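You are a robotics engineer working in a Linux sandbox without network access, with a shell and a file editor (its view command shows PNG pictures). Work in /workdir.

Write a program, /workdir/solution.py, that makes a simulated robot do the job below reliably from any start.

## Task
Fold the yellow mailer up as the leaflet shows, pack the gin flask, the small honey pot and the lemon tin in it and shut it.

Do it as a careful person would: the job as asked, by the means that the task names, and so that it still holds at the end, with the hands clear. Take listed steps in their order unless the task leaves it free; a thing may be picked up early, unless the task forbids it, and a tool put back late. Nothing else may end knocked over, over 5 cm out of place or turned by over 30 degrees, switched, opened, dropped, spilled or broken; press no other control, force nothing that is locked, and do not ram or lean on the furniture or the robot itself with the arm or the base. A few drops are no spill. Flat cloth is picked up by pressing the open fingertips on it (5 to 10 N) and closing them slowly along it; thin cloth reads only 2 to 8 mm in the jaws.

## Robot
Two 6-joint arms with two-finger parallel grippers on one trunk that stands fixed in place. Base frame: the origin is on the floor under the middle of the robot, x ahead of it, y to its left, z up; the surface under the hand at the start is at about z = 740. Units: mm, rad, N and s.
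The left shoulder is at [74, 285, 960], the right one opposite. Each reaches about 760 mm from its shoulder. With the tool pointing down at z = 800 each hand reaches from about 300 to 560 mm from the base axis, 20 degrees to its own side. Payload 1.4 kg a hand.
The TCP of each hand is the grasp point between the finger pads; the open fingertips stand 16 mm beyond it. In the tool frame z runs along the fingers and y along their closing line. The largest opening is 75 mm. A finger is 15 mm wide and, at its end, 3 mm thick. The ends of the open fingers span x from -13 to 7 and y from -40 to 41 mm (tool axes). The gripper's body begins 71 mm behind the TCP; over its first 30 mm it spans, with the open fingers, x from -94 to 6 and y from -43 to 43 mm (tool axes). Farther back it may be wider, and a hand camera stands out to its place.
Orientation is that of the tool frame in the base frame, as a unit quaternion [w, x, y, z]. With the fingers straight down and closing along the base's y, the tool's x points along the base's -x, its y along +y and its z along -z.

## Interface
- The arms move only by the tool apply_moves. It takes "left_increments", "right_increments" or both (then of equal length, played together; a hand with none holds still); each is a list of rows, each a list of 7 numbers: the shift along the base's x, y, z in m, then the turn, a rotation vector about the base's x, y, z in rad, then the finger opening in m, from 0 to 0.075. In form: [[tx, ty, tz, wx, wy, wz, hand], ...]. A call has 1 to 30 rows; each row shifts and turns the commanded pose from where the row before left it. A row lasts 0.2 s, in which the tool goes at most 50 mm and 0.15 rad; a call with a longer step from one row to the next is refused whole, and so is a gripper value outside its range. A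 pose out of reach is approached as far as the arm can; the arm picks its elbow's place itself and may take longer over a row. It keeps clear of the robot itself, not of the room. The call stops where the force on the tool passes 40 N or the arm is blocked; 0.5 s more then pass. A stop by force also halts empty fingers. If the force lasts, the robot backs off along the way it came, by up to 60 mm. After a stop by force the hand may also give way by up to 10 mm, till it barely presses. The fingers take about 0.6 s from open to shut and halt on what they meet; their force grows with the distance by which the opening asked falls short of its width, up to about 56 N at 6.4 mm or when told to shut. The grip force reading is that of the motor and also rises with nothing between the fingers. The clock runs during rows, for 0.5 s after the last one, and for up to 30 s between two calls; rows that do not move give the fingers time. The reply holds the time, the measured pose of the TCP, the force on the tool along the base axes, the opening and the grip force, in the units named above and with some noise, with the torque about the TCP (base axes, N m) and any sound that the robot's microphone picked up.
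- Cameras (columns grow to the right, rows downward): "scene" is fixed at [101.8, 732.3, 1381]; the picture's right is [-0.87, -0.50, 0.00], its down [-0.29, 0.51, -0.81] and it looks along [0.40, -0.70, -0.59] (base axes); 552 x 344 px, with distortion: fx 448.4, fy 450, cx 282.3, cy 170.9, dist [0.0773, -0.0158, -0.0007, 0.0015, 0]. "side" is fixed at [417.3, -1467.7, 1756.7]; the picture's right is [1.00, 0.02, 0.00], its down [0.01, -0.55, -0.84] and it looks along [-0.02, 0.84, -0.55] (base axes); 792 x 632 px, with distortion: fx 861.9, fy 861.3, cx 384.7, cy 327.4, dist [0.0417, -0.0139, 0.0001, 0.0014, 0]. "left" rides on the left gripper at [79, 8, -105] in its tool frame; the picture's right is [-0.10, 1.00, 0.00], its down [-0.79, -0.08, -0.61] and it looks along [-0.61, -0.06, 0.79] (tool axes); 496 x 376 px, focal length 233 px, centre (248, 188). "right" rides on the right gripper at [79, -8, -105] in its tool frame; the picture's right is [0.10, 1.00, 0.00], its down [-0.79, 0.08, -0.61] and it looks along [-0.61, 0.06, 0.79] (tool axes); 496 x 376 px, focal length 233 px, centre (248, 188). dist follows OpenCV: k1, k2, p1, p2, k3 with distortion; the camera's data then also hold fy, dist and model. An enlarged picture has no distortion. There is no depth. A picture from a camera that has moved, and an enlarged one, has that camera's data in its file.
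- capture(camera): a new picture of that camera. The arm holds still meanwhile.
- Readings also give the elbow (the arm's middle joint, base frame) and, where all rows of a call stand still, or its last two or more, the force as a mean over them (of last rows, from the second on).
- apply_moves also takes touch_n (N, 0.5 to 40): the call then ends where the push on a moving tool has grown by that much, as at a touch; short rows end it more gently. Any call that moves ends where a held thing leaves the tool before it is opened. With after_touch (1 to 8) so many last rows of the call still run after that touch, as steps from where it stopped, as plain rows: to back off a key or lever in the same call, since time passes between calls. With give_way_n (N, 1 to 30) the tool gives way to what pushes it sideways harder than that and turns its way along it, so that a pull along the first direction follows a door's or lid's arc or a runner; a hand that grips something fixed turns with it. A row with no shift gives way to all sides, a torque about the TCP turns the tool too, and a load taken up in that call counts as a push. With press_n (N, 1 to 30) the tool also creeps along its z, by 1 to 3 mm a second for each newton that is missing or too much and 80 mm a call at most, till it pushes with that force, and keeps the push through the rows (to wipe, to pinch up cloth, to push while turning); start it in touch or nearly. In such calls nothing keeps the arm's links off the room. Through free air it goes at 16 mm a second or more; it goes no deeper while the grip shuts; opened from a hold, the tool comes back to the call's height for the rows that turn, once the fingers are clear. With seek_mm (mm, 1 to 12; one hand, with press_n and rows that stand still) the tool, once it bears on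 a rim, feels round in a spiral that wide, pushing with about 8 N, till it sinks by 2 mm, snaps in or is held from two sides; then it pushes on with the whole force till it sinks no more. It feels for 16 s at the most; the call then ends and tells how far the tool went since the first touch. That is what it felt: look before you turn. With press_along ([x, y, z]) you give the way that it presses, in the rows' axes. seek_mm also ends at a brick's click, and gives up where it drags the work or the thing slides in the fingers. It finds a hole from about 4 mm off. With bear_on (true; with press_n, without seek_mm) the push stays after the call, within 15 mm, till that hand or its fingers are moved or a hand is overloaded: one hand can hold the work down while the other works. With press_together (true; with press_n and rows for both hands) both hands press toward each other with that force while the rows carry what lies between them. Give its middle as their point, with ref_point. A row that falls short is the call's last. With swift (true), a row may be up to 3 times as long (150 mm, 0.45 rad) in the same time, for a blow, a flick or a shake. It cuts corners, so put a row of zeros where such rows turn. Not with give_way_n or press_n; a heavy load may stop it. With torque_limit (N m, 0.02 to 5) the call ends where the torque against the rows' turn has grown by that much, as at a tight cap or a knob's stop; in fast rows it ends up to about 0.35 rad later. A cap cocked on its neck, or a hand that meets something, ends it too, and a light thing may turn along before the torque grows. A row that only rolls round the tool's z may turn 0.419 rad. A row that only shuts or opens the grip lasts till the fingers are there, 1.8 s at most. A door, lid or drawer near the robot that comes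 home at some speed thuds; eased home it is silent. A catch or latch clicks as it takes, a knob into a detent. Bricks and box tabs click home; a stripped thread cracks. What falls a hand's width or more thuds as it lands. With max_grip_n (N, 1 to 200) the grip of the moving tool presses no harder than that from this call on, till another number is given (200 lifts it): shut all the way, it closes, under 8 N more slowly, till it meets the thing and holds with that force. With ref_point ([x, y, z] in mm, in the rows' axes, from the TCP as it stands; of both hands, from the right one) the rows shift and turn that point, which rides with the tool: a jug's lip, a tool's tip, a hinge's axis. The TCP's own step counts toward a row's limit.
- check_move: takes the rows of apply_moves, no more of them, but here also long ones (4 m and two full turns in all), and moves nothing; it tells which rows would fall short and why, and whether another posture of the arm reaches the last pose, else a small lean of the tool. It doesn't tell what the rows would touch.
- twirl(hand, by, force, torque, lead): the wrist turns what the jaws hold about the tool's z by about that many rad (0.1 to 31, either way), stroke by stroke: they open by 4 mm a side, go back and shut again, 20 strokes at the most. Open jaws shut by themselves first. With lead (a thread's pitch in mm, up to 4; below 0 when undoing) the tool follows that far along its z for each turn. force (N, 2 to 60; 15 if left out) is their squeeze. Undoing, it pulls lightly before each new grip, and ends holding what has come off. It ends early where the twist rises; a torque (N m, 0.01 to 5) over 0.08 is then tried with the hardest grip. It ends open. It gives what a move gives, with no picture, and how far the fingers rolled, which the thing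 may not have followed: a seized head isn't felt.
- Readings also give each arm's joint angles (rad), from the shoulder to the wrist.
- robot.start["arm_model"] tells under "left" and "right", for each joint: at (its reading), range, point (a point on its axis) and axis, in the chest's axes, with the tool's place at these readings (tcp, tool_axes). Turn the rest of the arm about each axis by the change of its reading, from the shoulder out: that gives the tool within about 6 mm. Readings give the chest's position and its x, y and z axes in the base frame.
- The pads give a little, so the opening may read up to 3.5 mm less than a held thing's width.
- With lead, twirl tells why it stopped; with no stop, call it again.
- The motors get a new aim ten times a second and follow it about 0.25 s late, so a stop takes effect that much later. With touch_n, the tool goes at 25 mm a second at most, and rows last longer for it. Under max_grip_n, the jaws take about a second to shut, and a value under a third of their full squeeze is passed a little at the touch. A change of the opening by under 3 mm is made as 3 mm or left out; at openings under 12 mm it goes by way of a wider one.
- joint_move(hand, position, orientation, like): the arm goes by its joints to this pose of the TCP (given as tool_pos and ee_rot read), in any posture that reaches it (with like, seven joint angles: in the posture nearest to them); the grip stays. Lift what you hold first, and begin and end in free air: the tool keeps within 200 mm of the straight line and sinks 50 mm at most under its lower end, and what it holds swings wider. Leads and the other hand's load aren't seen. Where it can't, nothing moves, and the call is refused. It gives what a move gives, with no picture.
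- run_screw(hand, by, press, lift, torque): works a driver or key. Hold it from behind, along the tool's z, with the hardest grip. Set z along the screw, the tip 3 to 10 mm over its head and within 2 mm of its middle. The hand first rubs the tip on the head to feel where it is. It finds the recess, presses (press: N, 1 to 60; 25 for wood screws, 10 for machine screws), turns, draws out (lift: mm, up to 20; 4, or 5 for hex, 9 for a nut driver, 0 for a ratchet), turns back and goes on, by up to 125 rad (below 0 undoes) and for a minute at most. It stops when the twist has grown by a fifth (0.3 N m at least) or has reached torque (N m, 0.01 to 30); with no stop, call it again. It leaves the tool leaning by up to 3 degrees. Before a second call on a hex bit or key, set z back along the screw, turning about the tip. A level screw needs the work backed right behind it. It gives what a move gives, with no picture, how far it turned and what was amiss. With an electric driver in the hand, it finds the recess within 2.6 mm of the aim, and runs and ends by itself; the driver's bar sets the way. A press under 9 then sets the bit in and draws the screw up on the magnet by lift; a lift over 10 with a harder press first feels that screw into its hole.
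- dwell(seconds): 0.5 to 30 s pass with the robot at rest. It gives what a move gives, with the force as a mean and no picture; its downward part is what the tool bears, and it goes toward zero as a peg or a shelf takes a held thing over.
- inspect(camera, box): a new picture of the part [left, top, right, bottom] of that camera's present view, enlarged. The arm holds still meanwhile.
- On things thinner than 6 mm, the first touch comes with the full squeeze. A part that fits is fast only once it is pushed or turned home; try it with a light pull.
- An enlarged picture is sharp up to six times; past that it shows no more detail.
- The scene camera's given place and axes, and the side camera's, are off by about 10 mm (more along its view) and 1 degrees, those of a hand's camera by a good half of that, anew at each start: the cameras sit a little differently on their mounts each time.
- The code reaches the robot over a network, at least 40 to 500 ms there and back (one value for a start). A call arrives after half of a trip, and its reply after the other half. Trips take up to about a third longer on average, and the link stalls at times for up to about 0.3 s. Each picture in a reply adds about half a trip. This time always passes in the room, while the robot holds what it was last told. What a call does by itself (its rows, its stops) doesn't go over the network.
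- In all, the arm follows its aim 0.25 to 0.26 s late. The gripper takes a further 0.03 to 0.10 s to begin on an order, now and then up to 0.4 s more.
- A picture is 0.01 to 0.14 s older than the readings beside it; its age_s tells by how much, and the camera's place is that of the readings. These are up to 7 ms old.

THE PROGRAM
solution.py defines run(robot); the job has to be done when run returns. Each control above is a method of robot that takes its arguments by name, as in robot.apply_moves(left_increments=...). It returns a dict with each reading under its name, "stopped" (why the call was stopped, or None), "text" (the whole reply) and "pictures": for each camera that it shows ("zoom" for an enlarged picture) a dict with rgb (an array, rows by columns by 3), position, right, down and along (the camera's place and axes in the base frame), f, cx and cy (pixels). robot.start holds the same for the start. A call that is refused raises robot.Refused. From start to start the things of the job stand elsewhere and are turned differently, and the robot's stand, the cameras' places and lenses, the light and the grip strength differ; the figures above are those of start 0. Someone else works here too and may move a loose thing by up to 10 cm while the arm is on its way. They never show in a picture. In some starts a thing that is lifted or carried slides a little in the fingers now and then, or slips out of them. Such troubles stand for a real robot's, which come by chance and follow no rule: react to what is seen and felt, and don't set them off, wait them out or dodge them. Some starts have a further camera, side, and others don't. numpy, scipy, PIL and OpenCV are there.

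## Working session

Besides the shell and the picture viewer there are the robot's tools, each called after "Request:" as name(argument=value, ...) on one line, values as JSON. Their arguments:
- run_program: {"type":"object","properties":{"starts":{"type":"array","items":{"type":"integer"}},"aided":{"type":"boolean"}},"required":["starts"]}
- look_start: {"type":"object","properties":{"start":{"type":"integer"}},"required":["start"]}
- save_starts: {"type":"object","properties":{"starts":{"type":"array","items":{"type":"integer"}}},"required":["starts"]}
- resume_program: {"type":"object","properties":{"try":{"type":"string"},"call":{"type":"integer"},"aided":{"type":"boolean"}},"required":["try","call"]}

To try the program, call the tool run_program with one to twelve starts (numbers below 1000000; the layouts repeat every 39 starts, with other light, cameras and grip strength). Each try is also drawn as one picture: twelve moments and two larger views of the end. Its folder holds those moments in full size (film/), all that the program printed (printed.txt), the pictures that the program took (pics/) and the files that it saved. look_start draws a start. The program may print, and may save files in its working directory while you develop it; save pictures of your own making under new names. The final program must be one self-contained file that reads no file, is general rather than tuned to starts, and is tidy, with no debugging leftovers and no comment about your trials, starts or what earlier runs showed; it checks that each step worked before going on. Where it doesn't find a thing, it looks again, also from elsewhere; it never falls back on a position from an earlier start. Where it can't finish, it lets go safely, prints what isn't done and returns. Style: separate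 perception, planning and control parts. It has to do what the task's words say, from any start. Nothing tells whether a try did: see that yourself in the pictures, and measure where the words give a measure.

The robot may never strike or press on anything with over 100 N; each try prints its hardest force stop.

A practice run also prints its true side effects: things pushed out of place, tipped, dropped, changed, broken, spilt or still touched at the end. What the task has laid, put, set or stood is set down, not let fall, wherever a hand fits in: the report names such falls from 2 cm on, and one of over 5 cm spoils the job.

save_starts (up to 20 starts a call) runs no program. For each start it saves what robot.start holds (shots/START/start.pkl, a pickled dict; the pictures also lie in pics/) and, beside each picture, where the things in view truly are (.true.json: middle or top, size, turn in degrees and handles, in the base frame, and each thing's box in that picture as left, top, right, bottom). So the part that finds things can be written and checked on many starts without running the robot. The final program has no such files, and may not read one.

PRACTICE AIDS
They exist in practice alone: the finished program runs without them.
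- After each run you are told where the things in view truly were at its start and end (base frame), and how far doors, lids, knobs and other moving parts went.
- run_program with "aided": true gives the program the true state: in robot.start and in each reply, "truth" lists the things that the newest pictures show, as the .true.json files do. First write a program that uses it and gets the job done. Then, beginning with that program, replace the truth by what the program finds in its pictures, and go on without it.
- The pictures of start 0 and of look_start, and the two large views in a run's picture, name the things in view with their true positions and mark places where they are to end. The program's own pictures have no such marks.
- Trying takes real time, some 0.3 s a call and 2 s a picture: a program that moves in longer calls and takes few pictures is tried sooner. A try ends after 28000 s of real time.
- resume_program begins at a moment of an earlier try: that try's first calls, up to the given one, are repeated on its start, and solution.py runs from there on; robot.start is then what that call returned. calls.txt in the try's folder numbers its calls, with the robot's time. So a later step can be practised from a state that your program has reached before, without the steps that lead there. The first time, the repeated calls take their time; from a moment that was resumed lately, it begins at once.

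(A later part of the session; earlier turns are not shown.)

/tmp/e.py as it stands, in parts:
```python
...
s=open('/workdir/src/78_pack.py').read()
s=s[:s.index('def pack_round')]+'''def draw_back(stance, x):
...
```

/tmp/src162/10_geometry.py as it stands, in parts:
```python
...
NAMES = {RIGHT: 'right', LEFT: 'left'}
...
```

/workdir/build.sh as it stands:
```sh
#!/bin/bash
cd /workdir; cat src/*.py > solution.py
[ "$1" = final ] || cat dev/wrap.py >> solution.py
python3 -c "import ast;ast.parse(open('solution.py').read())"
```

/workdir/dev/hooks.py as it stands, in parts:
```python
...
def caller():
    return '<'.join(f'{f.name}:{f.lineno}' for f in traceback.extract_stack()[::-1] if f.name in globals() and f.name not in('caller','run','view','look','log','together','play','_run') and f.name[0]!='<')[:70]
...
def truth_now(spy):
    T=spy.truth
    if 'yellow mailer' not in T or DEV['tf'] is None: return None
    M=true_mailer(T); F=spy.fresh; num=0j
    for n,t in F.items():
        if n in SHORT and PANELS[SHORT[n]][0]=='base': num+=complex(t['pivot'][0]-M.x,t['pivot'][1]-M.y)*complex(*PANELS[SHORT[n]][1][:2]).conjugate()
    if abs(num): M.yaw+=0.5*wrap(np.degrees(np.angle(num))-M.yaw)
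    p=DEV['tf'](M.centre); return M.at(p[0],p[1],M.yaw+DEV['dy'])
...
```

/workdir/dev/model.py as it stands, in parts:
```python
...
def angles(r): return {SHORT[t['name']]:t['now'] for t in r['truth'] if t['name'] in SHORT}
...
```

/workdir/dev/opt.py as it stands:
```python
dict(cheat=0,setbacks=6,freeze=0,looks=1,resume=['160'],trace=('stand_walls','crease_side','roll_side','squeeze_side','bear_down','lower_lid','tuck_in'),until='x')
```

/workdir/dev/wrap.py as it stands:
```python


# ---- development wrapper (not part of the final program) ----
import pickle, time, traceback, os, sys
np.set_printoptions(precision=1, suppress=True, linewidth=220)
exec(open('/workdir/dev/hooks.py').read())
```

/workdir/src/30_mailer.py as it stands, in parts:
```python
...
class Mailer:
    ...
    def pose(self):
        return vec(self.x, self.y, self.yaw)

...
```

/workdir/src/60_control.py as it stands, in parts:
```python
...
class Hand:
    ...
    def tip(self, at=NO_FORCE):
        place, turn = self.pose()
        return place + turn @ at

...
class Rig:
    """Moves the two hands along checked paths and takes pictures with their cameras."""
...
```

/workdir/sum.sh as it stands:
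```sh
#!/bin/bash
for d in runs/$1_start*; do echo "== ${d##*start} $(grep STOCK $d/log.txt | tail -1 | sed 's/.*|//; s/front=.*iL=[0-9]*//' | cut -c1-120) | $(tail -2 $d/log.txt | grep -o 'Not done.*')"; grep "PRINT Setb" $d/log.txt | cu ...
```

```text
truly, at the end (base frame, mm): yellow mailer middle [389.0, -21.0, 741.0], turned -96.0 degrees; gin flask middle [410.0, -41.0, 754.0], turned -7.0 degrees; yellow mailer inside top [393.0, -22.0, 743.0], turned -96.0 degrees; small honey pot middle [359.0, -55.0, 759.0], turned -81.0 degrees; yellow mailer right wall top middle [379.0, -111.0, 800.0], turned to 83.5 degrees (shut 90.0, open 0.0); yellow mailer left wall top middle [399.0, 68.0, 800.0], turned to 82.3 degrees (shut 90.0, open 0.0); yellow mailer right lid wing middle [380.0, -102.0, 776.0], turned to 92.1 degrees (shut 90.0, open 0.0); yellow mailer right outer wall middle [378.0, -114.0, 771.0], turned to 89.6 degrees (shut 90.0, open 0.0); yellow mailer right inner wall middle [379.0, -107.0, 772.0], turned to 95.7 degrees (shut 90.0, open 0.0); yellow mailer left front ear middle [369.0, 72.0, 769.0], turned to 89.5 degrees (shut 90.0, open 0.0); yellow mailer left lid wing middle [399.0, 60.0, 776.0], turned to 91.5 degrees (shut 90.0, open 0.0); yellow mailer left outer wall middle [400.0, 72.0, 771.0], turned to 89.6 degrees (shut 90.0, open 0.0); yellow mailer left inner wall middle [399.0, 65.0, 772.0], turned to 97.0 degrees (shut 90.0, open 0.0); yellow mailer left back ear middle [429.0, 65.0, 769.0], turned to 89.5 degrees (shut 90.0, open 0.0); yellow mailer lid middle [389.0, -21.0, 797.0], turned to 91.3 degrees (shut 90.0, open 0.0); yellow mailer front wall middle [335.0, -15.0, 770.0], turned to 89.2 degrees (shut 90.0, open 0.0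)
truly, parts that move: yellow mailer left outer wall turns from 90 (shut) to 0 (open) degrees: -0 at the start, -0 to 90.6 on the way, 89.6 at the end; yellow mailer left front ear turns from 90 (shut) to 0 (open) degrees: -0 at the start, -0 to 172 on the way, 89.5 at the end; yellow mailer left wall top turns from 90 (shut) to 0 (open) degrees: 0 at the start, 0 to 98.3 on the way, 82.3 at the end; yellow mailer right back ear turns from 90 (shut) to 0 (open) degrees: 0 at the start, 0 to 172 on the way, 89.5 at the end; yellow mailer right lid wing turns from 90 (shut) to 0 (open) degrees: 0 at the start, 0 to 172 on the way, 92.1 at the end; yellow mailer right inner wall turns from 90 (shut) to 0 (open) degrees: 0 at the start, 0 to 109.6 on the way, 95.7 at the end; yellow mailer left back ear turns from 90 (shut) to 0 (open) degrees: 0 at the start, 0 to 172 on the way, 89.5 at the end; yellow mailer front wall turns from 90 (shut) to 0 (open) degrees: 0 at the start, 0 to 92.5 on the way, 89.2 at the end
The mailer is folded, packed and shut.

start 241: the program ran to its end; ended at 1502 s after 672 calls; force stops 0; side effects: none; picture: runs/163_start241/film.png
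truly, at the start (base frame, mm): yellow mailer middle [519.0, -76.0, 741.0], turned 147.0 degrees; gin flask middle [466.0, 217.0, 751.0], turned -43.0 degrees; yellow mailer inside top [517.0, -80.0, 743.0], turned 147.0 degrees; small honey pot middle [628.0, -288.0, 756.0], turned 13.0 degrees; lemon tin middle [511.0, -379.0, 749.0], turned 145.0 degrees; yellow mailer right inner wall middle [363.0, 26.0, 741.0], turned to 0.0 degrees (shut 90.0, open 0.0); yellow mailer right wall top middle [389.0, 8.0, 741.0], turned to 0.0 degrees (shut 90.0, open 0.0); yellow mailer right outer wall middle [416.0, -9.0, 741.0], turned to -0.0 degrees (shut 90.0, open 0.0); yellow mailer right back ear middle [379.0, -83.0, 741.0], turned to 0.0 degrees (shut 90.0, open 0.0); yellow mailer right front ear middle [468.0, 54.0, 741.0], turned to -0.0 degrees (shut 90.0, open 0.0); yellow mailer right lid wing middle [342.0, -158.0, 741.0], turned to 0.0 degrees (shut 90.0, open 0.0); yellow mailer back wall middle [473.0, -146.0, 741.0], turned to -0.0 degrees (shut 90.0, open 0.0); yellow mailer lid middle [429.0, -214.0, 741.0], turned to -0.0 degrees (shut 90.0, open 0.0); yellow mailer front wall middle [564.0, -7.0, 741.0], turned to 0.0 degrees (shut 90.0, open 0.0); yellow mailer tuck flap middle [386.0, -279.0, 741.0], turned to -0.0 degrees (shut 90.0, open 0.0); absinthe glass middle [365.0, -825.0, 786.0], turned -90.0 degrees
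truly, at the end (base frame, mm): yellow mailer middle [402.0, 6.0, 741.0], turned -91.0 degrees; gin flask middle [426.0, 23.0, 754.0], turned 178.0 degrees; yellow mailer inside top [406.0, 6.0, 743.0], turned -91.0 degrees; small honey pot middle [378.0, 45.0, 759.0], turned -3.0 degrees; yellow mailer left wall top middle [404.0, 97.0, 800.0], turned to 82.6 degrees (shut 90.0, open 0.0); yellow mailer right wall top middle [400.0, -84.0, 800.0], turned to 81.8 degrees (shut 90.0, open 0.0); yellow mailer left front ear middle [373.0, 97.0, 769.0], turned to 89.5 degrees (shut 90.0, open 0.0); yellow mailer right front ear middle [369.0, -83.0, 769.0], turned to 89.5 degrees (shut 90.0, open 0.0); yellow mailer left lid wing middle [404.0, 87.0, 776.0], turned to 92.9 degrees (shut 90.0, open 0.0); yellow mailer left outer wall middle [404.0, 100.0, 771.0], turned to 89.6 degrees (shut 90.0, open 0.0); yellow mailer right lid wing middle [401.0, -75.0, 776.0], turned to 92.3 degrees (shut 90.0, open 0.0); yellow mailer right outer wall middle [399.0, -87.0, 771.0], turned to 89.6 degrees (shut 90.0, open 0.0); yellow mailer left inner wall middle [404.0, 93.0, 772.0], turned to 96.6 degrees (shut 90.0, open 0.0); yellow mailer right inner wall middle [400.0, -80.0, 772.0], turned to 97.5 degrees (shut 90.0, open 0.0); yellow mailer right back ear middle [429.0, -84.0, 769.0], turned to 89.5 degrees (shut 90.0, open 0.0); yellow mailer left back ear middle [433.0, 96.0, 769.0], turned to 89.5 degrees (shut 90.0, open 0.0)
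truly, parts that move: yellow mailer right inner wall turns from 90 (shut) to 0 (open) degrees: 0 at the start, 0 to 108.6 on the way, 97.5 at the end; yellow mailer right wall top turns from 90 (shut) to 0 (open) degrees: 0 at the start, 0 to 98.9 on the way, 81.8 at the end; yellow mailer right outer wall turns from 90 (shut) to 0 (open) degrees: -0 at the start, -0 to 90.5 on the way, 89.6 at the end; yellow mailer right back ear turns from 90 (shut) to 0 (open) degrees: 0 at the start, 0 to 172 on the way, 89.5 at the end; yellow mailer right front ear turns from 90 (shut) to 0 (open) degrees: -0 at the start, -0 to 172 on the way, 89.5 at the end; yellow mailer right lid wing turns from 90 (shut) to 0 (open) degrees: 0 at the start, 0 to 172 on the way, 92.3 at the end; yellow mailer back wall turns from 90 (shut) to 0 (open) degrees: -0 at the start, -0 to 91.3 on the way, 91.1 at the end; yellow mailer lid turns from 90 (shut) to 0 (open) degrees: -0 at the start, -1.7 to 91.5 on the way, 91.4 at the end
The mailer is folded, packed and shut.
```

```bash
cd /workdir; cp solution.py fallback_163.py; mkdir -p /tmp/src163; cp src/* /tmp/src163/; ls runs/163_start230 | head; ls runs/163_start230/film | head -20; tail -5 runs/163_start230/calls.txt | cut -c1-200; ls runs/163_start230/pics | tail -3
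```

```text
calls.txt
film
film.png
pics
printed.txt
solution.py
00_0s.png
01_65s.png
02_126s.png
03_240s.png
04_379s.png
05_591s.png
06_861s.png
07_1060s.png
08_1306s.png
09_1696s.png
10_2093s.png
11_2500s.png
992 2488.1 s apply_moves
993 2494.8 s apply_moves
994 2499.2 s apply_moves
995 2499.4 s capture
996 2499.8 s capture
984_right.png
994_left.json
994_left.png
```

View /workdir/runs/163_start230/film.png

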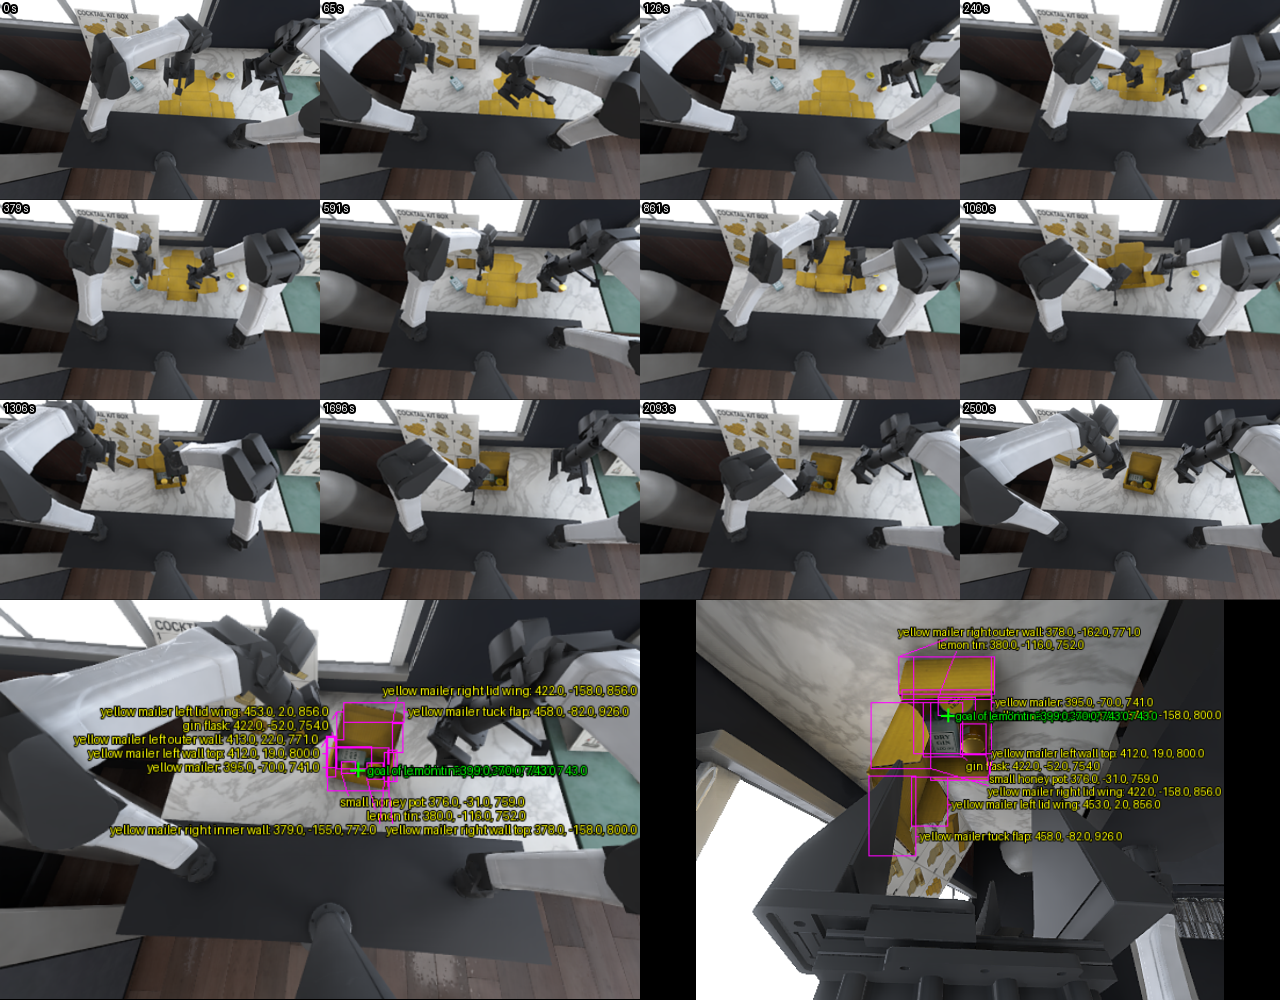

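View /workdir/runs/163_start233/film.png

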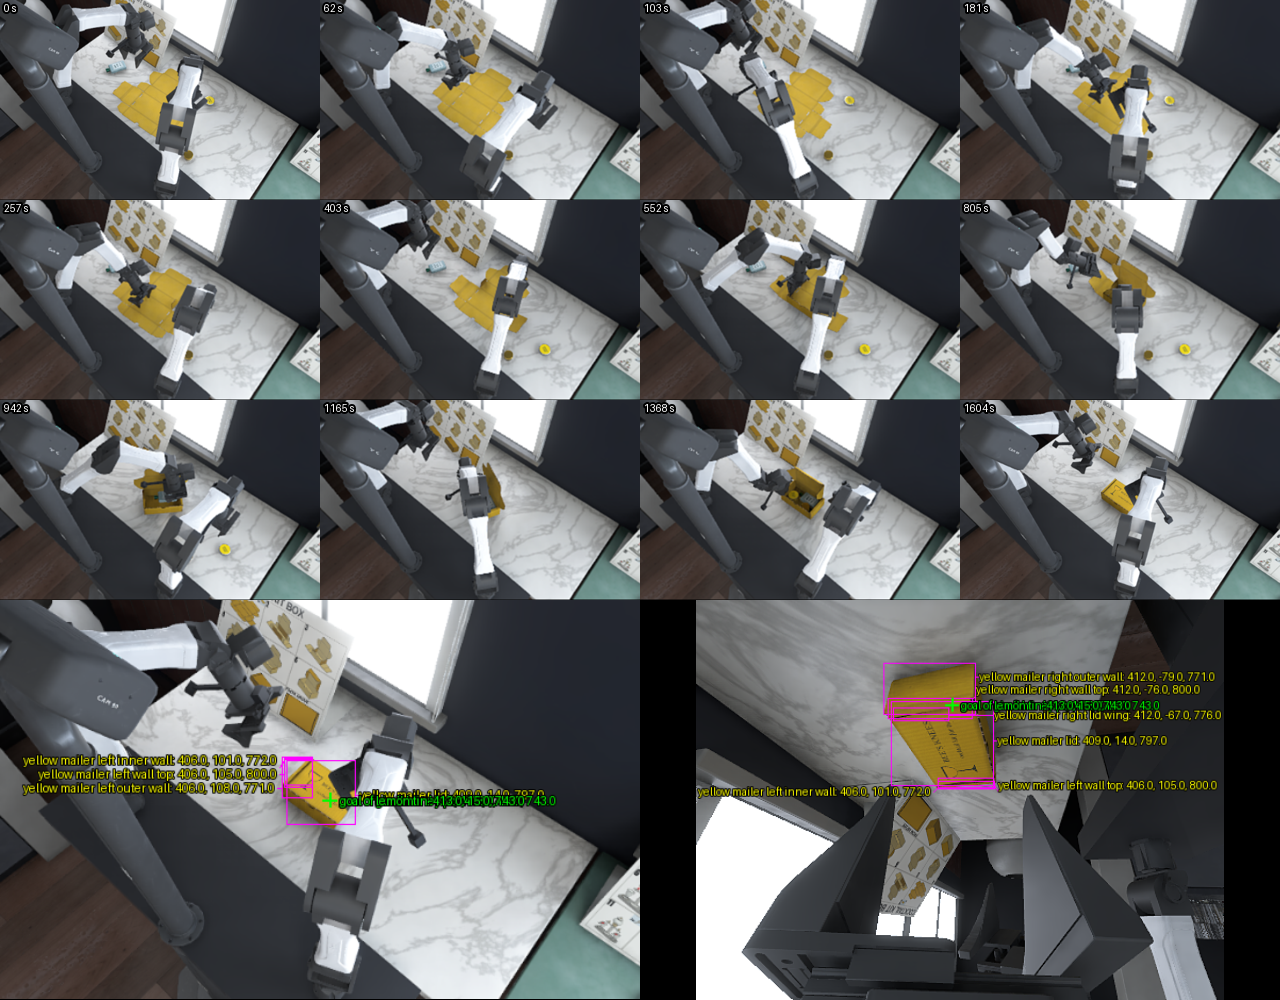

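```bash
cd /workdir; echo "dict(cheat=0,setbacks=4,freeze=0,looks=1,resume=['164'],trace=('twist_tuck','lower_lid','tuck_in'),until='x')" > dev/opt.py; ./build.sh; awk '$2>1650 && $2<1800' runs/163_start230/calls.txt | awk '{printf "%s:%s ", $1, substr($4,1,1)}'
```

```text
700:a 701:a 702:a 703:a 704:c 705:c 706:a 707:a 708:a 709:c 710:a 711:a 712:a 713:a 714:c 715:a 716:a 717:a 718:a 719:a 720:c 721:c 722:a 723:a 724:a 725:c 726:a 727:a 728:a 729:a 730:a 731:a 732:a 733:c 734:a 735:a 736:a 737:a 738:a 739:a 740:a 741:a 742:a 743:a 744:a 745:a 746:a 747:c 748:c 
```

Request:
run_program(starts=[230,269], aided=true)

```text
start 230: the program ran to its end; ended at 1940 s after 812 calls; force stops 0; side effects: none; picture: runs/164_start230/film.png
truly, at the start (base frame, mm): yellow mailer middle [234.0, -167.0, 742.0], turned -88.0 degrees; gin flask middle [378.0, 203.0, 751.0], turned -49.0 degrees; yellow mailer inside top [238.0, -167.0, 743.0], turned -88.0 degrees; small honey pot middle [451.0, -296.0, 757.0], turned 111.0 degrees; lemon tin middle [462.0, -382.0, 749.0], turned -125.0 degrees; yellow mailer right inner wall middle [241.0, -353.0, 742.0], turned to -0.0 degrees (shut 90.0, open 0.0); yellow mailer left back ear middle [312.0, -50.0, 742.0], turned to 0.0 degrees (shut 90.0, open 0.0); yellow mailer left outer wall middle [230.0, -44.0, 742.0], turned to -0.0 degrees (shut 90.0, open 0.0); yellow mailer left wall top middle [229.0, -12.0, 742.0], turned to -0.0 degrees (shut 90.0, open 0.0); yellow mailer right wall top middle [240.0, -321.0, 742.0], turned to -0.0 degrees (shut 90.0, open 0.0); yellow mailer left inner wall middle [228.0, 20.0, 742.0], turned to -0.0 degrees (shut 90.0, open 0.0); yellow mailer right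 outer wall middle [239.0, -289.0, 742.0], turned to -0.0 degrees (shut 90.0, open 0.0); yellow mailer right back ear middle [320.0, -277.0, 742.0], turned to -0.0 degrees (shut 90.0, open 0.0); yellow mailer left lid wing middle [396.0, -58.0, 742.0], turned to 0.0 degrees (shut 90.0, open 0.0); yellow mailer left front ear middle [149.0, -56.0, 741.0], turned to 0.0 degrees (shut 90.0, open 0.0); yellow mailer back wall middle [318.0, -164.0, 742.0], turned to 0.0 degrees (shut 90.0, open 0.0)
truly, at the end (base frame, mm): yellow mailer middle [388.0, 14.0, 741.0], turned -94.0 degrees; gin flask middle [411.0, 29.0, 754.0], turned 177.0 degrees; yellow mailer inside top [392.0, 14.0, 743.0], turned -94.0 degrees; small honey pot middle [365.0, 49.0, 759.0], turned 95.0 degrees; lemon tin middle [374.0, -35.0, 752.0], turned -144.0 degrees; yellow mailer right lid wing middle [427.0, -70.0, 856.0], turned to 91.0 degrees (shut 90.0, open 0.0); yellow mailer left lid wing middle [437.0, 92.0, 856.0], turned to 93.9 degrees (shut 90.0, open 0.0); yellow mailer left wall top middle [394.0, 104.0, 800.0], turned to 82.0 degrees (shut 90.0, open 0.0); yellow mailer right wall top middle [382.0, -76.0, 800.0], turned to 83.0 degrees (shut 90.0, open 0.0); yellow mailer tuck flap middle [454.0, 10.0, 926.0], turned to 31.4 degrees (shut 90.0, open 0.0); yellow mailer left front ear middle [364.0, 106.0, 769.0], turned to 89.5 degrees (shut 90.0, open 0.0); yellow mailer right front ear middle [352.0, -74.0, 769.0], turned to 89.7 degrees (shut 90.0, open 0.0); yellow mailer left outer wall middle [394.0, 108.0, 771.0], turned to 89.6 degrees (shut 90.0, open 0.0); yellow mailer left inner wall middle [394.0, 100.0, 772.0], turned to 97.2 degrees (shut 90.0, open 0.0); yellow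 mailer right outer wall middle [382.0, -79.0, 771.0], turned to 89.6 degrees (shut 90.0, open 0.0); yellow mailer right inner wall middle [383.0, -72.0, 772.0], turned to 96.3 degrees (shut 90.0, open 0.0)
truly, parts that move: yellow mailer right inner wall turns from 90 (shut) to 0 (open) degrees: -0 at the start, -0 to 107.5 on the way, 96.3 at the end; yellow mailer left back ear turns from 90 (shut) to 0 (open) degrees: 0 at the start, 0 to 172 on the way, 89.5 at the end; yellow mailer left outer wall turns from 90 (shut) to 0 (open) degrees: -0 at the start, -0 to 90.5 on the way, 89.6 at the end; yellow mailer left wall top turns from 90 (shut) to 0 (open) degrees: -0 at the start, -0 to 99 on the way, 82 at the end; yellow mailer right wall top turns from 90 (shut) to 0 (open) degrees: -0 at the start, -0 to 99 on the way, 83 at the end; yellow mailer left inner wall turns from 90 (shut) to 0 (open) degrees: -0 at the start, -0 to 111.1 on the way, 97.2 at the end; yellow mailer right outer wall turns from 90 (shut) to 0 (open) degrees: -0 at the start, -0.1 to 90.6 on the way, 89.6 at the end; yellow mailer right back ear turns from 90 (shut) to 0 (open) degrees: -0 at the start, -0 to 172 on the way, 89.5 at the end

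start 269: the program ran to its end; ended at 1673 s after 706 calls; force stops 0; side effects: none; picture: runs/164_start269/film.png
truly, at the start (base frame, mm): yellow mailer middle [234.0, -167.0, 742.0], turned -88.0 degrees; gin flask middle [378.0, 203.0, 751.0], turned -49.0 degrees; yellow mailer inside top [238.0, -167.0, 743.0], turned -88.0 degrees; small honey pot middle [451.0, -296.0, 757.0], turned 111.0 degrees; lemon tin middle [462.0, -382.0, 749.0], turned -125.0 degrees; yellow mailer left wall top middle [229.0, -12.0, 742.0], turned to -0.0 degrees (shut 90.0, open 0.0); yellow mailer left inner wall middle [228.0, 20.0, 742.0], turned to -0.0 degrees (shut 90.0, open 0.0); yellow mailer left back ear middle [312.0, -50.0, 742.0], turned to 0.0 degrees (shut 90.0, open 0.0); yellow mailer left outer wall middle [230.0, -44.0, 742.0], turned to -0.0 degrees (shut 90.0, open 0.0); yellow mailer left lid wing middle [396.0, -58.0, 742.0], turned to 0.0 degrees (shut 90.0, open 0.0); yellow mailer right inner wall middle [241.0, -353.0, 742.0], turned to -0.0 degrees (shut 90.0, open 0.0); yellow mailer right wall top middle [240.0, -321.0, 742.0], turned to -0.0 degrees (shut 90.0, open 0.0); yellow mailer right back ear middle [320.0, -277.0, 742.0], turned to -0.0 degrees (shut 90.0, open 0.0); yellow mailer left front ear middle [149.0, -56.0, 741.0], turned to 0.0 degrees (shut 90.0, open 0.0); yellow mailer right outer wall middle [239.0, -289.0, 742.0], turned to -0.0 degrees (shut 90.0, open 0.0); yellow mailer back wall middle [318.0, -164.0, 742.0], turned to 0.0 degrees (shut 90.0, open 0.0)
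truly, at the end (base frame, mm): yellow mailer middle [416.0, -31.0, 741.0], turned -92.0 degrees; gin flask middle [439.0, -18.0, 754.0], turned 179.0 degrees; small honey pot middle [391.0, 4.0, 759.0], turned 98.0 degrees; lemon tin middle [401.0, -78.0, 752.0], turned -141.0 degrees; yellow mailer right wall top middle [412.0, -121.0, 800.0], turned to 81.6 degrees (shut 90.0, open 0.0); yellow mailer left wall top middle [419.0, 59.0, 800.0], turned to 82.7 degrees (shut 90.0, open 0.0); yellow mailer right front ear middle [382.0, -120.0, 769.0], turned to 89.5 degrees (shut 90.0, open 0.0); yellow mailer right lid wing middle [414.0, -113.0, 776.0], turned to 92.0 degrees (shut 90.0, open 0.0); yellow mailer right outer wall middle [412.0, -125.0, 771.0], turned to 89.6 degrees (shut 90.0, open 0.0); yellow mailer left lid wing middle [419.0, 50.0, 776.0], turned to 92.6 degrees (shut 90.0, open 0.0); yellow mailer left outer wall middle [419.0, 62.0, 771.0], turned to 89.6 degrees (shut 90.0, open 0.0); yellow mailer right inner wall middle [413.0, -118.0, 772.0], turned to 97.6 degrees (shut 90.0, open 0.0); yellow mailer left inner wall middle [419.0, 55.0, 772.0], turned to 96.6 degrees (shut 90.0, open 0.0); yellow mailer right back ear middle [442.0, -122.0, 769.0], turned to 89.5 degrees (shut 90.0, open 0.0); yellow mailer left back ear middle [448.0, 58.0, 769.0], turned to 89.5 degrees (shut 90.0, open 0.0); yellow mailer lid middle [416.0, -31.0, 797.0], turned to 91.5 degrees (shut 90.0, open 0.0)
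truly, parts that move: yellow mailer left wall top turns from 90 (shut) to 0 (open) degrees: -0 at the start, -0 to 98.7 on the way, 82.7 at the end; yellow mailer left inner wall turns from 90 (shut) to 0 (open) degrees: -0 at the start, -0 to 107 on the way, 96.6 at the end; yellow mailer left back ear turns from 90 (shut) to 0 (open) degrees: 0 at the start, 0 to 172 on the way, 89.5 at the end; yellow mailer left outer wall turns from 90 (shut) to 0 (open) degrees: -0 at the start, -0.1 to 90.5 on the way, 89.6 at the end; yellow mailer left lid wing turns from 90 (shut) to 0 (open) degrees: 0 at the start, 0 to 172 on the way, 92.6 at the end; yellow mailer right inner wall turns from 90 (shut) to 0 (open) degrees: -0 at the start, -0 to 109.3 on the way, 97.6 at the end; yellow mailer right wall top turns from 90 (shut) to 0 (open) degrees: -0 at the start, -0 to 99.2 on the way, 81.6 at the end; yellow mailer right back ear turns from 90 (shut) to 0 (open) degrees: -0 at the start, -0 to 172 on the way, 89.5 at the end
```

```bash
cd /workdir; L=runs/164_start230/log.txt; head -1 $L | cut -c1-200; n=$(grep -n "DO twist_wings" $L | head -1 | cut -d: -f1); tail -n +$n $L | sed 's/front=.*iL=[0-9]*//; s/flask\[.*//' | cut -c1-175 | head -48
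```

```text
40 SURVEY [ 231.5 -162.   -86.8] [ 150.  695. -648.  501.] [array([464.9,  81.8])] flask:[368. 209.]e1 pot:[ 449. -286.]e2 tin:[ 465. -371.]e2
562 DO twist_wings  0.1s
  564 v120 look pinch_wing r q0.90/244 d[-1.  -0.   0.5] tip[ 0.5  0.3 -0.5] err[-0.2 -0.6  0.6] 
  569 v121 look pinch_wing l q0.96/158 d[-0.4  2.4 -0.1] tip[ 0.1 -0.7 -0.6] err[-0.5  0.8 -0.3] 
 581 v123 STOCK q0.94 [400. -19. -89.] err[ 0.5 -1.   0.1]  | lid=-15 tuck=-1 wR=41 wL=40 
581 DO slide_by_side s=1 e=1 p=46 p=[402.   0. -70.] 0.3s
  585 v124 look pinch_side r q0.65/241 d[4.3 0.4 1.5] tip[0. 0. 0.] err[ 4.8 -0.6  1.7] 
  590 v125 look drag r q0.80/125 d[ 5.6  0.3 -1.7] tip[0. 0. 0.] err[ 0.6 -3.1  1.1] 
  592 v126 look drag r q0.81/125 d[-1.6 -0.9  0.3] tip[0. 0. 0.] err[ 1.3 -2.8  1.1] 
 599 v128 STOCK q0.95 [402.   4. -71.] err[ 0.5 -1.   0.1]  | lid=-15 tuck=-1 wR=41 wL=40 
599 DO twist_tuck s=-1 0.1s
  601 v129 look pinch_wing r q0.87/202 d[-0.9  0.2  1.2] tip[ 0.5  0.1 -0.1] err[-0.5 -0.7  1.3] 
  608 v130 look twist_tuck l q0.92/132 d[ 2.3  0.8 -1.6] tip[-1.5  0.2 -0.2] err[ 1.5 -0.8 -0.1] 
  . 613 twist_tu l -48,84,184 lag 10,9,4 w49.6   wL=40
  . 614 twist_tu l -47,87,185 lag 9,7,3 w2.2  tuck=8
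  . 615 twist_tu l -50,22,178 lag 12,5,0 w2.2 r 90,39,123 lag 6,3,-1 w2.2 box -3,-4,1 lid=0 tuck=57 wR=41
  . 616 twist_tu l -49,21,177 lag 11,6,1 w49.6 box -1,-1,-0 tuck=42
  . 617 twist_tu l -64,-19,199 lag 10,9,1 w49.6 
  . 618 twist_tu r 95,41,124 lag 1,1,-2 w26.2  lid=-8
  . 619 twist_tu r 125,18,146 lag 0,-2,-3 w26.2 
 624 v132 STOCK q0.94 [400.   4. -72.] err[-0.7 -1.3 -0.1] wL=47/40 | lid=-8 tuck=42 wR=41 wL=40 
624 DO slide_by_side s=1 e=1 p=46 p=[402. -25. -90.] 0.1s
  628 v133 look pinch_side r q0.72/225 d[4.3 0.1 1.3] tip[-0.7  0.6  0.1] err[ 3.6 -1.2  1.2] 
  634 v134 look drag r q0.72/123 d[-1.9  0.   0.9] tip[0. 0. 0.] err[ 3.4 -0.3  0.7] lid=-2/-8
 641 v136 STOCK q0.91 [401. -19. -90.] err[-0.6 -0.9  0.1] wR=46/40 wL=51/40 | lid=-8 tuck=42 wR=40 wL=40 
641 DO fold_wing s=1 0.1s
  644 v137 look pinch_side l q0.74/251 d[-0.2 -0.5  0.2] tip[-0.1  0.3 -0.1] err[-0.8 -1.4  0.1] wL=46/40
  654 v138 look fold_wing r q0.83/276 d[ 0.5  0.8 -0.2] tip[-0.3  0.3 -0.7] err[ 0.7 -0.6  0.3] wL=46/40
 668 v140 STOCK q0.96 [402. -19. -90.] err[-1.1  0.5  0.4]  | lid=-11 tuck=32 wR=94 wL=40 
668 DO fold_wing s=-1 0.1s
  671 v141 look pinch_side r q0.72/265 d[3.5 0.8 1.6] tip[-0.9  0.1  0.3] err[2.4 1.3 2. ] 
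  678 v142 look fold_wing l q0.80/269 d[ 0.8  0.2 -1. ] tip[-0.7  0.3  1. ] err[1.2 1.5 0. ] wL=47/40
 692 v144 STOCK q0.97 [400. -21. -89.] err[-0.4  0.1  0.3]  | lid=-12 tuck=31 wR=94 wL=94 
692 DO slide_by_side s=1 e=1 p=46 p=[382.  25. -90.] 1.2s
  696 v145 look pinch_side r q0.69/263 d[3.3 1.1 1.8] tip[0. 0. 0.] err[2.9 1.1 2. ] 
  702 v146 look drag r q0.68/143 d[ 6.  -2.3 -0.9] tip[0. 0. 0.] err[0.8 0.2 1. ] 
  704 v147 look drag r q0.70/143 d[ 0.6 -1.2  0. ] tip[0. 0. 0.] err[ 1.5 -0.6  1. ] 
 711 v149 STOCK q0.97 [381.  26. -91.] err[-0.3 -0.5  0.2]  | lid=-12 tuck=31 wR=93 wL=94 
711 DO shut_lid s=1 s=42 t=14 0.3s
  714 v150 look pinch_wing r q0.69/159 d[2.9 0.7 1.5] tip[0. 0. 0.] err[2.6 0.1 1.7] 
  723 v151 look pinch_wing l q0.58/158 d[ 1.2 -1.6 -0.8] tip[0. 0. 0.] err[ 3.8 -1.4  0.9] 
PRINT Setback while trying to shut the lid: the right hand cannot reach.
   at ['shut_lid:2622', 'grip_tuck:2568', 'approach:1839', 'stand_off:1850']  wL=94
 737 v153 STOCK q0.98 [381.  26. -91.] err[-0.8 -0.3 -0. ]  | lid=-11 tuck=31 wR=91 wL=94 
737 DO shut_lid s=1 s=42 t=14 0.2s
  740 v154 look pinch_wing r q0.50/159 d[ 4.  -0.3  1. ] tip[0. 0. 0.] err[ 3.2 -0.6  0.9] 
  749 v155 look pinch_wing l q0.58/159 d[ 1.1 -1.2 -0.3] tip[0. 0. 0.] err[ 4.3 -1.8  1.2] 
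PRINT Setback while trying to shut the lid: the right hand cannot reach.
   at ['shut_lid:2622', 'grip_tuck:2568', 'approach:1839', 'stand_off:1850']  wL=94
```

```bash
cd /workdir; L=runs/164_start230/log.txt; grep -E "DO |STOCK|STOP|PRINT" $L | sed -E 's/ v[0-9]+ STOCK q[0-9.]+//; s/err\[[^]]*\]//; s/(fe|be|o|t|i)[RL]=-?[0-9]+ ?//g; s/flask\[.*//' | cut -c1-110 | awk '/DO/{printf "%s => ", $0; next}{print}' | sed -n 10,30p; tail -n 16 $L | sed 's/front=.*iL=[0-9]*//; s/flask\[.*//' | cut -c1-150; grep -c "lid=-[0-9][0-9]\|lid=-[4-9]" runs/16[024]_start*/log.txt | grep -v ":0"
```

```text
187 DO slide_by_ear s=1 e=1 f=1 w=-1 p=10 p=[350. -75. -90.] 0.2s =>  202 [352. -73. -90.]  /16 /5 | 
202 DO crease_ear s=-1 e=-1 f=1 w=1 p=15 0.1s =>  222 [352. -73. -90.]  /16 /5 | 
222 DO slide_by_ear s=1 e=1 f=1 w=-1 p=10 p=[390. -75. -90.] 0.2s =>  237 [388. -77. -90.]  /16 /5 | 
237 DO crease_front_wall s=-1 s=[(-14, 28), (-6, 61), (-4, 94)] 0.2s =>  272 [390. -78. -90.]  /16 /5 | front=46 
272 DO park s=1 n=tin g=[15. 10.] t=[ 480. -400.] y=15.0 2.5s =>  287 [390. -78. -90.]  /16 /5 | front=46 
287 DO slide_by_ear s=1 e=-1 f=1 w=1 p=10 p=[ 410. -125.  -90.] 2.2s =>  303 [ 407. -123.  -90.]  /5 | front=46 
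303 DO lock_first_side s=-1 s=[(44, 26), (48, 60), (52, 90)] g=[55 25] 1.1s =>  385 [ 413. -123.  -94.]  /96 /16 /6 | front=90 back=87 lid=-13 
385 DO slide_by_side s=-1 e=-1 p=46 p=[410.   0. -80.] 0.2s =>  401 [409.   0. -80.]  /96 /6 | front=90 back=87 lid=-13 
401 DO lock_second_side s=1 0.2s =>  452 [413.   3. -79.]   | lid=-14 tuck=-1 wR=-1 wL=0 
452 DO pack_flask s=-1 g=[ 0 10] 0.1s =>  477 [411.   3. -80.]   | lid=-14 tuck=-1 wR=-1 wL=0 
477 DO make_room s=-1 p=10 0.0s =>  488 [411.   3. -80.]   | lid=-14 tuck=-1 wR=-1 wL=0 
488 DO pack_round s=1 n=pot g=[15. 21.] 0.1s =>  514 [412.   3. -80.]   | lid=-14 tuck=-1 wR=-1 wL=0 
514 DO pack_round s=1 n=tin g=[15. 26.] 0.1s =>  546 [412.   0. -78.]   | lid=-14 tuck=-1 wR=-1 wL=0 
546 DO slide_by_side s=1 e=1 p=46 p=[402. -25. -90.] 0.1s =>  562 [400. -20. -89.]   | lid=-14 tuck=-1 wR=-1 wL=0 
562 DO twist_wings  0.1s =>  581 [400. -19. -89.]   | lid=-15 tuck=-1 wR=41 wL=40 
581 DO slide_by_side s=1 e=1 p=46 p=[402.   0. -70.] 0.3s =>  599 [402.   4. -71.]   | lid=-15 tuck=-1 wR=41 wL=40 
599 DO twist_tuck s=-1 0.1s =>  624 [400.   4. -72.]  wL=47/40 | lid=-8 tuck=42 wR=41 wL=40 
624 DO slide_by_side s=1 e=1 p=46 p=[402. -25. -90.] 0.1s =>  641 [401. -19. -90.]  wR=46/40 wL=51/40 | lid=-8 tuck=42 wR=40 wL=40 
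641 DO fold_wing s=1 0.1s =>  668 [402. -19. -90.]   | lid=-11 tuck=32 wR=94 wL=40 
668 DO fold_wing s=-1 0.1s =>  692 [400. -21. -89.]   | lid=-12 tuck=31 wR=94 wL=94 
692 DO slide_by_side s=1 e=1 p=46 p=[382.  25. -90.] 1.2s =>  711 [381.  26. -91.]   | lid=-12 tuck=31 wR=93 wL=94 
PRINT Setback while trying to shut the lid: the right hand cannot reach.
   at ['shut_lid:2622', 'grip_tuck:2568', 'approach:1839', 'stand_off:1850']  wL=94
 763 v157 STOCK q0.98 [381.  24. -92.] err[-1.2 -0.5 -0. ]  | lid=-11 tuck=31 wR=91 wL=94 
763 DO shut_lid s=1 s=42 t=7 0.3s
  766 v158 look pinch_wing r q0.50/158 d[ 4.  -0.3  1. ] tip[0. 0. 0.] err[ 2.9 -0.8  1.1] 
  774 v159 look pinch_wing l q0.61/158 d[ 1.  -0.9 -0.3] tip[0. 0. 0.] err[ 3.9 -1.7  0.5] 
PRINT Setback while trying to shut the lid: the right hand has no room.
   at ['shut_lid:2622', 'grip_tuck:2568', 'approach:1839', 'stand_off:1850']  wL=93
 787 v161 STOCK q0.98 [381.  23. -92.] err[-1.1 -0.2  0.5]  | lid=-11 tuck=31 wR=91 wL=93 
787 DO shut_lid s=1 s=42 t=7 0.4s
  790 v162 look pinch_wing r q0.51/158 d[ 4.  -0.2  1. ] tip[0. 0. 0.] err[ 3.  -0.3  1.4] 
  799 v163 look pinch_wing l q0.57/150 d[ 0.7 -1.7  0.3] tip[0. 0. 0.] err[ 3.7 -2.   1.8] 
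PRINT Setback while trying to shut the lid: the right hand has no room.
   at ['shut_lid:2622', 'grip_tuck:2568', 'approach:1839', 'stand_off:1850']  wL=94
 812 v165 STOCK q0.98 [382.  23. -92.] err[-0.8  0.3  0.3]  | lid=-11 tuck=31 wR=91 wL=94 
END calls 812 cpu 57 clock None
runs/160_start211/log.txt:1
runs/160_start214/log.txt:1
runs/160_start215/log.txt:1
runs/162_start221/log.txt:1
runs/164_start230/log.txt:27
```

```bash
cd /workdir; cat > dev/extra.py <<'E'
_send=Rig.send
def send(s,rows,options):
    r=_send(s,rows,options); T=truth_now(s.robot)
    if T is not None:
        now={n:T.angles[n] for n in ('lid','tuck','back','wingL','wingR')}; old=DEV.setdefault('lt',dict(now))
        if any(abs(now[n]-old[n])>2 for n in OPT.get('watch',('lid','tuck'))):
            old.update(now); log('   *',s.robot.n,caller()[:70],[NAMES[k][0] for k in rows],' '.join(f'{ab(n)}={a:.0f}' for n,a in now.items()),'| belief lid %.0f tuck %.0f'%(s.world.mailer.angles['lid'],s.world.mailer.angles['tuck']),T.pose.round(),*[s.hands[k].tip().round() for k in rows])
    return r
Rig.send=send
E
echo "dict(cheat=0,setbacks=1,freeze=1,looks=1,resume=['164'],trace=(),until='lock the second side',extra=1,watch=('lid','tuck','back'))" > dev/opt.py; ./build.sh
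```

```text
(no output)
```

Request:
resume_program(try="164_start230", call=303, aided=true)

```text
start 230: the program ran to its end; ended at 931 s after 77 calls; force stops 0; side effects: none; picture: runs/165_start230/film.png
truly, at the start (base frame, mm): yellow mailer middle [234.0, -167.0, 742.0], turned -88.0 degrees; gin flask middle [378.0, 203.0, 751.0], turned -49.0 degrees; yellow mailer inside top [238.0, -167.0, 743.0], turned -88.0 degrees; small honey pot middle [451.0, -296.0, 757.0], turned 111.0 degrees; lemon tin middle [462.0, -382.0, 749.0], turned -125.0 degrees; yellow mailer right inner wall middle [241.0, -353.0, 742.0], turned to -0.0 degrees (shut 90.0, open 0.0); yellow mailer left back ear middle [312.0, -50.0, 742.0], turned to 0.0 degrees (shut 90.0, open 0.0); yellow mailer left outer wall middle [230.0, -44.0, 742.0], turned to -0.0 degrees (shut 90.0, open 0.0); yellow mailer left wall top middle [229.0, -12.0, 742.0], turned to -0.0 degrees (shut 90.0, open 0.0); yellow mailer right wall top middle [240.0, -321.0, 742.0], turned to -0.0 degrees (shut 90.0, open 0.0); yellow mailer left inner wall middle [228.0, 20.0, 742.0], turned to -0.0 degrees (shut 90.0, open 0.0); yellow mailer right outer wall middle [239.0, -289.0, 742.0], turned to -0.0 degrees (shut 90.0, open 0.0); yellow mailer right back ear middle [320.0, -277.0, 742.0], turned to -0.0 degrees (shut 90.0, open 0.0); yellow mailer left lid wing middle [396.0, -58.0, 742.0], turned to 0.0 degrees (shut 90.0, open 0.0); yellow mailer left front ear middle [149.0, -56.0, 741.0], turned to 0.0 degrees (shut 90.0, open 0.0); yellow mailer back wall middle [318.0, -164.0, 742.0], turned to 0.0 degrees (shut 90.0, open 0.0)
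truly, at the end (base frame, mm): yellow mailer middle [416.0, -134.0, 741.0], turned -95.0 degrees; gin flask middle [363.0, 371.0, 751.0], turned -106.0 degrees; yellow mailer inside top [420.0, -135.0, 743.0], turned -95.0 degrees; small honey pot middle [375.0, -436.0, 756.0], turned 111.0 degrees; lemon tin middle [478.0, -413.0, 749.0], turned -125.0 degrees; yellow mailer right lid wing middle [477.0, -244.0, 850.0], turned to 0.1 degrees (shut 90.0, open 0.0); yellow mailer left wall top middle [424.0, -45.0, 800.0], turned to 80.9 degrees (shut 90.0, open 0.0); yellow mailer left lid wing middle [496.0, -38.0, 850.0], turned to 0.2 degrees (shut 90.0, open 0.0); yellow mailer left front ear middle [394.0, -42.0, 769.0], turned to 89.5 degrees (shut 90.0, open 0.0); yellow mailer right front ear middle [377.0, -219.0, 769.0], turned to 95.6 degrees (shut 90.0, open 0.0); yellow mailer right inner wall middle [398.0, -318.0, 755.0], turned to 5.5 degrees (shut 90.0, open 0.0); yellow mailer left outer wall middle [424.0, -41.0, 771.0], turned to 89.6 degrees (shut 90.0, open 0.0); yellow mailer left inner wall middle [424.0, -48.0, 772.0], turned to 98.3 degrees (shut 90.0, open 0.0); yellow mailer tuck flap middle [508.0, -143.0, 924.0], turned to -0.8 degrees (shut 90.0, open 0.0); yellow mailer right back ear middle [438.0, -227.0, 770.0], turned to 90.2 degrees (shut 90.0, open 0.0); yellow mailer right wall top middle [401.0, -288.0, 743.0], turned to 15.8 degrees (shut 90.0, open 0.0)
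truly, parts that move: yellow mailer right inner wall turns from 90 (shut) to 0 (open) degrees: -0 at the start, -0 to 21.5 on the way, 5.5 at the end; yellow mailer left back ear turns from 90 (shut) to 0 (open) degrees: 0 at the start, 0 to 172 on the way, 89.5 at the end; yellow mailer left outer wall turns from 90 (shut) to 0 (open) degrees: -0 at the start, -0 to 90.5 on the way, 89.6 at the end; yellow mailer left wall top turns from 90 (shut) to 0 (open) degrees: -0 at the start, -0 to 99.3 on the way, 80.9 at the end; yellow mailer right wall top turns from 90 (shut) to 0 (open) degrees: -0 at the start, -0 to 40.7 on the way, 15.8 at the end; yellow mailer left inner wall turns from 90 (shut) to 0 (open) degrees: -0 at the start, -0 to 104.8 on the way, 98.3 at the end; yellow mailer right outer wall turns from 90 (shut) to 0 (open) degrees: -0 at the start, -0.1 to 3.5 on the way, 0.9 at the end; yellow mailer right back ear turns from 90 (shut) to 0 (open) degrees: -0 at the start, -0 to 172 on the way, 90.2 at the end
```

```bash
cd /workdir; cut -c1-230 runs/165_start230/log.txt | grep -v " look " | head -24; sed -n '/def pinch_ear/,/^$/p' src/74_flat.py | head -3; grep -n "def on_ear" -A10 src/50_plan.py; grep -n "def on_front_wall" -A8 src/50_plan.py
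```

```text
RESUME /workdir/runs/164_start230/s303.pkl 0.0040
303 DO lock_first_side s=-1 s=[(44, 26), (48, 60), (52, 90)] g=[55 25] 1.1s
   * 310 send:7<swing_wall:2162<relay:2181<stand_walls:2200<lock_first_side:234 ['r'] lid=-2 tuck=-0 back=27 wL=0 wR=0 | belief lid 0 tuck 0 [ 410. -124.  -91.] [ 475. -211.  774.]
   * 321 send:7<swing_wall:2162<relay:2181<stand_walls:2200<lock_first_side:234 ['l'] lid=-2 tuck=-0 back=60 wL=0 wR=0 | belief lid -0 tuck -0 [ 409. -127.  -92.] [449. -31. 764.]
   * 330 send:7<stand_walls:2203<lock_first_side:2348 ['l'] lid=-14 tuck=-0 back=61 wL=0 wR=0 | belief lid -1 tuck -0 [ 409. -127.  -92.] [303. -57. 790.]
   * 336 send:7<swing_wall:2162<stand_walls:2208<lock_first_side:2348 ['r'] lid=-14 tuck=-0 back=88 wL=0 wR=0 | belief lid -1 tuck -0 [ 409. -126.  -92.] [ 437. -220.  761.]
369 heard: click, click
 380 v10 STOCK q0.98 [ 411. -127.  -94.] err[ 2.  -1.6 -0.6] feR=86/96 tR=24/16 iR=0/6 | front=90 back=88 lid=-14 feR=96 beR=90 tR=16 iR=6 feL=90 beL=90 oL=90 tL=81 iL=98 
END calls 380 cpu 4 clock None
def pinch_ear(stance, wall, pitch, doubt=3, **where):
    """Take an ear between the fingers; its wall may be so many degrees off."""
    name = WALLS[wall]
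320:def on_ear(wall, rise, fold, pitch, along=26, up=24):
321-    """A pinch on the upright ear of the front (-1) or back (1) wall, which has risen by some degrees."""
322-    place = (90 + up * cos(fold), wall * (54 + along * cos(rise) - up * sin(rise)), along * sin(rise) + up * cos(rise))
323-    return Goal(place, facing(0, pitch), 30, at=-2 * Z)
324-
325-
326-def on_front_wall(rise, x, slant, width=None):
327-    """A pinch on the front wall's free edge, with the hand slanted toward the wall's end."""
328-    return on_panel('front', {'front': rise}, (x, -96, 0), (-sin(slant), cos(slant)), (1, 0), width=width)
329-
330-
326:def on_front_wall(rise, x, slant, width=None):
327-    """A pinch on the front wall's free edge, with the hand slanted toward the wall's end."""
328-    return on_panel('front', {'front': rise}, (x, -96, 0), (-sin(slant), cos(slant)), (1, 0), width=width)
329-
330-
331-def on_inner_wall(outer, top, inner, radius, gap=CARD / 2):
332-    return outside_of('innerR', {'outerR': outer, 'topR': top, 'innerR': inner}, (158.2 + radius, 0), gap)
333-
334-
```

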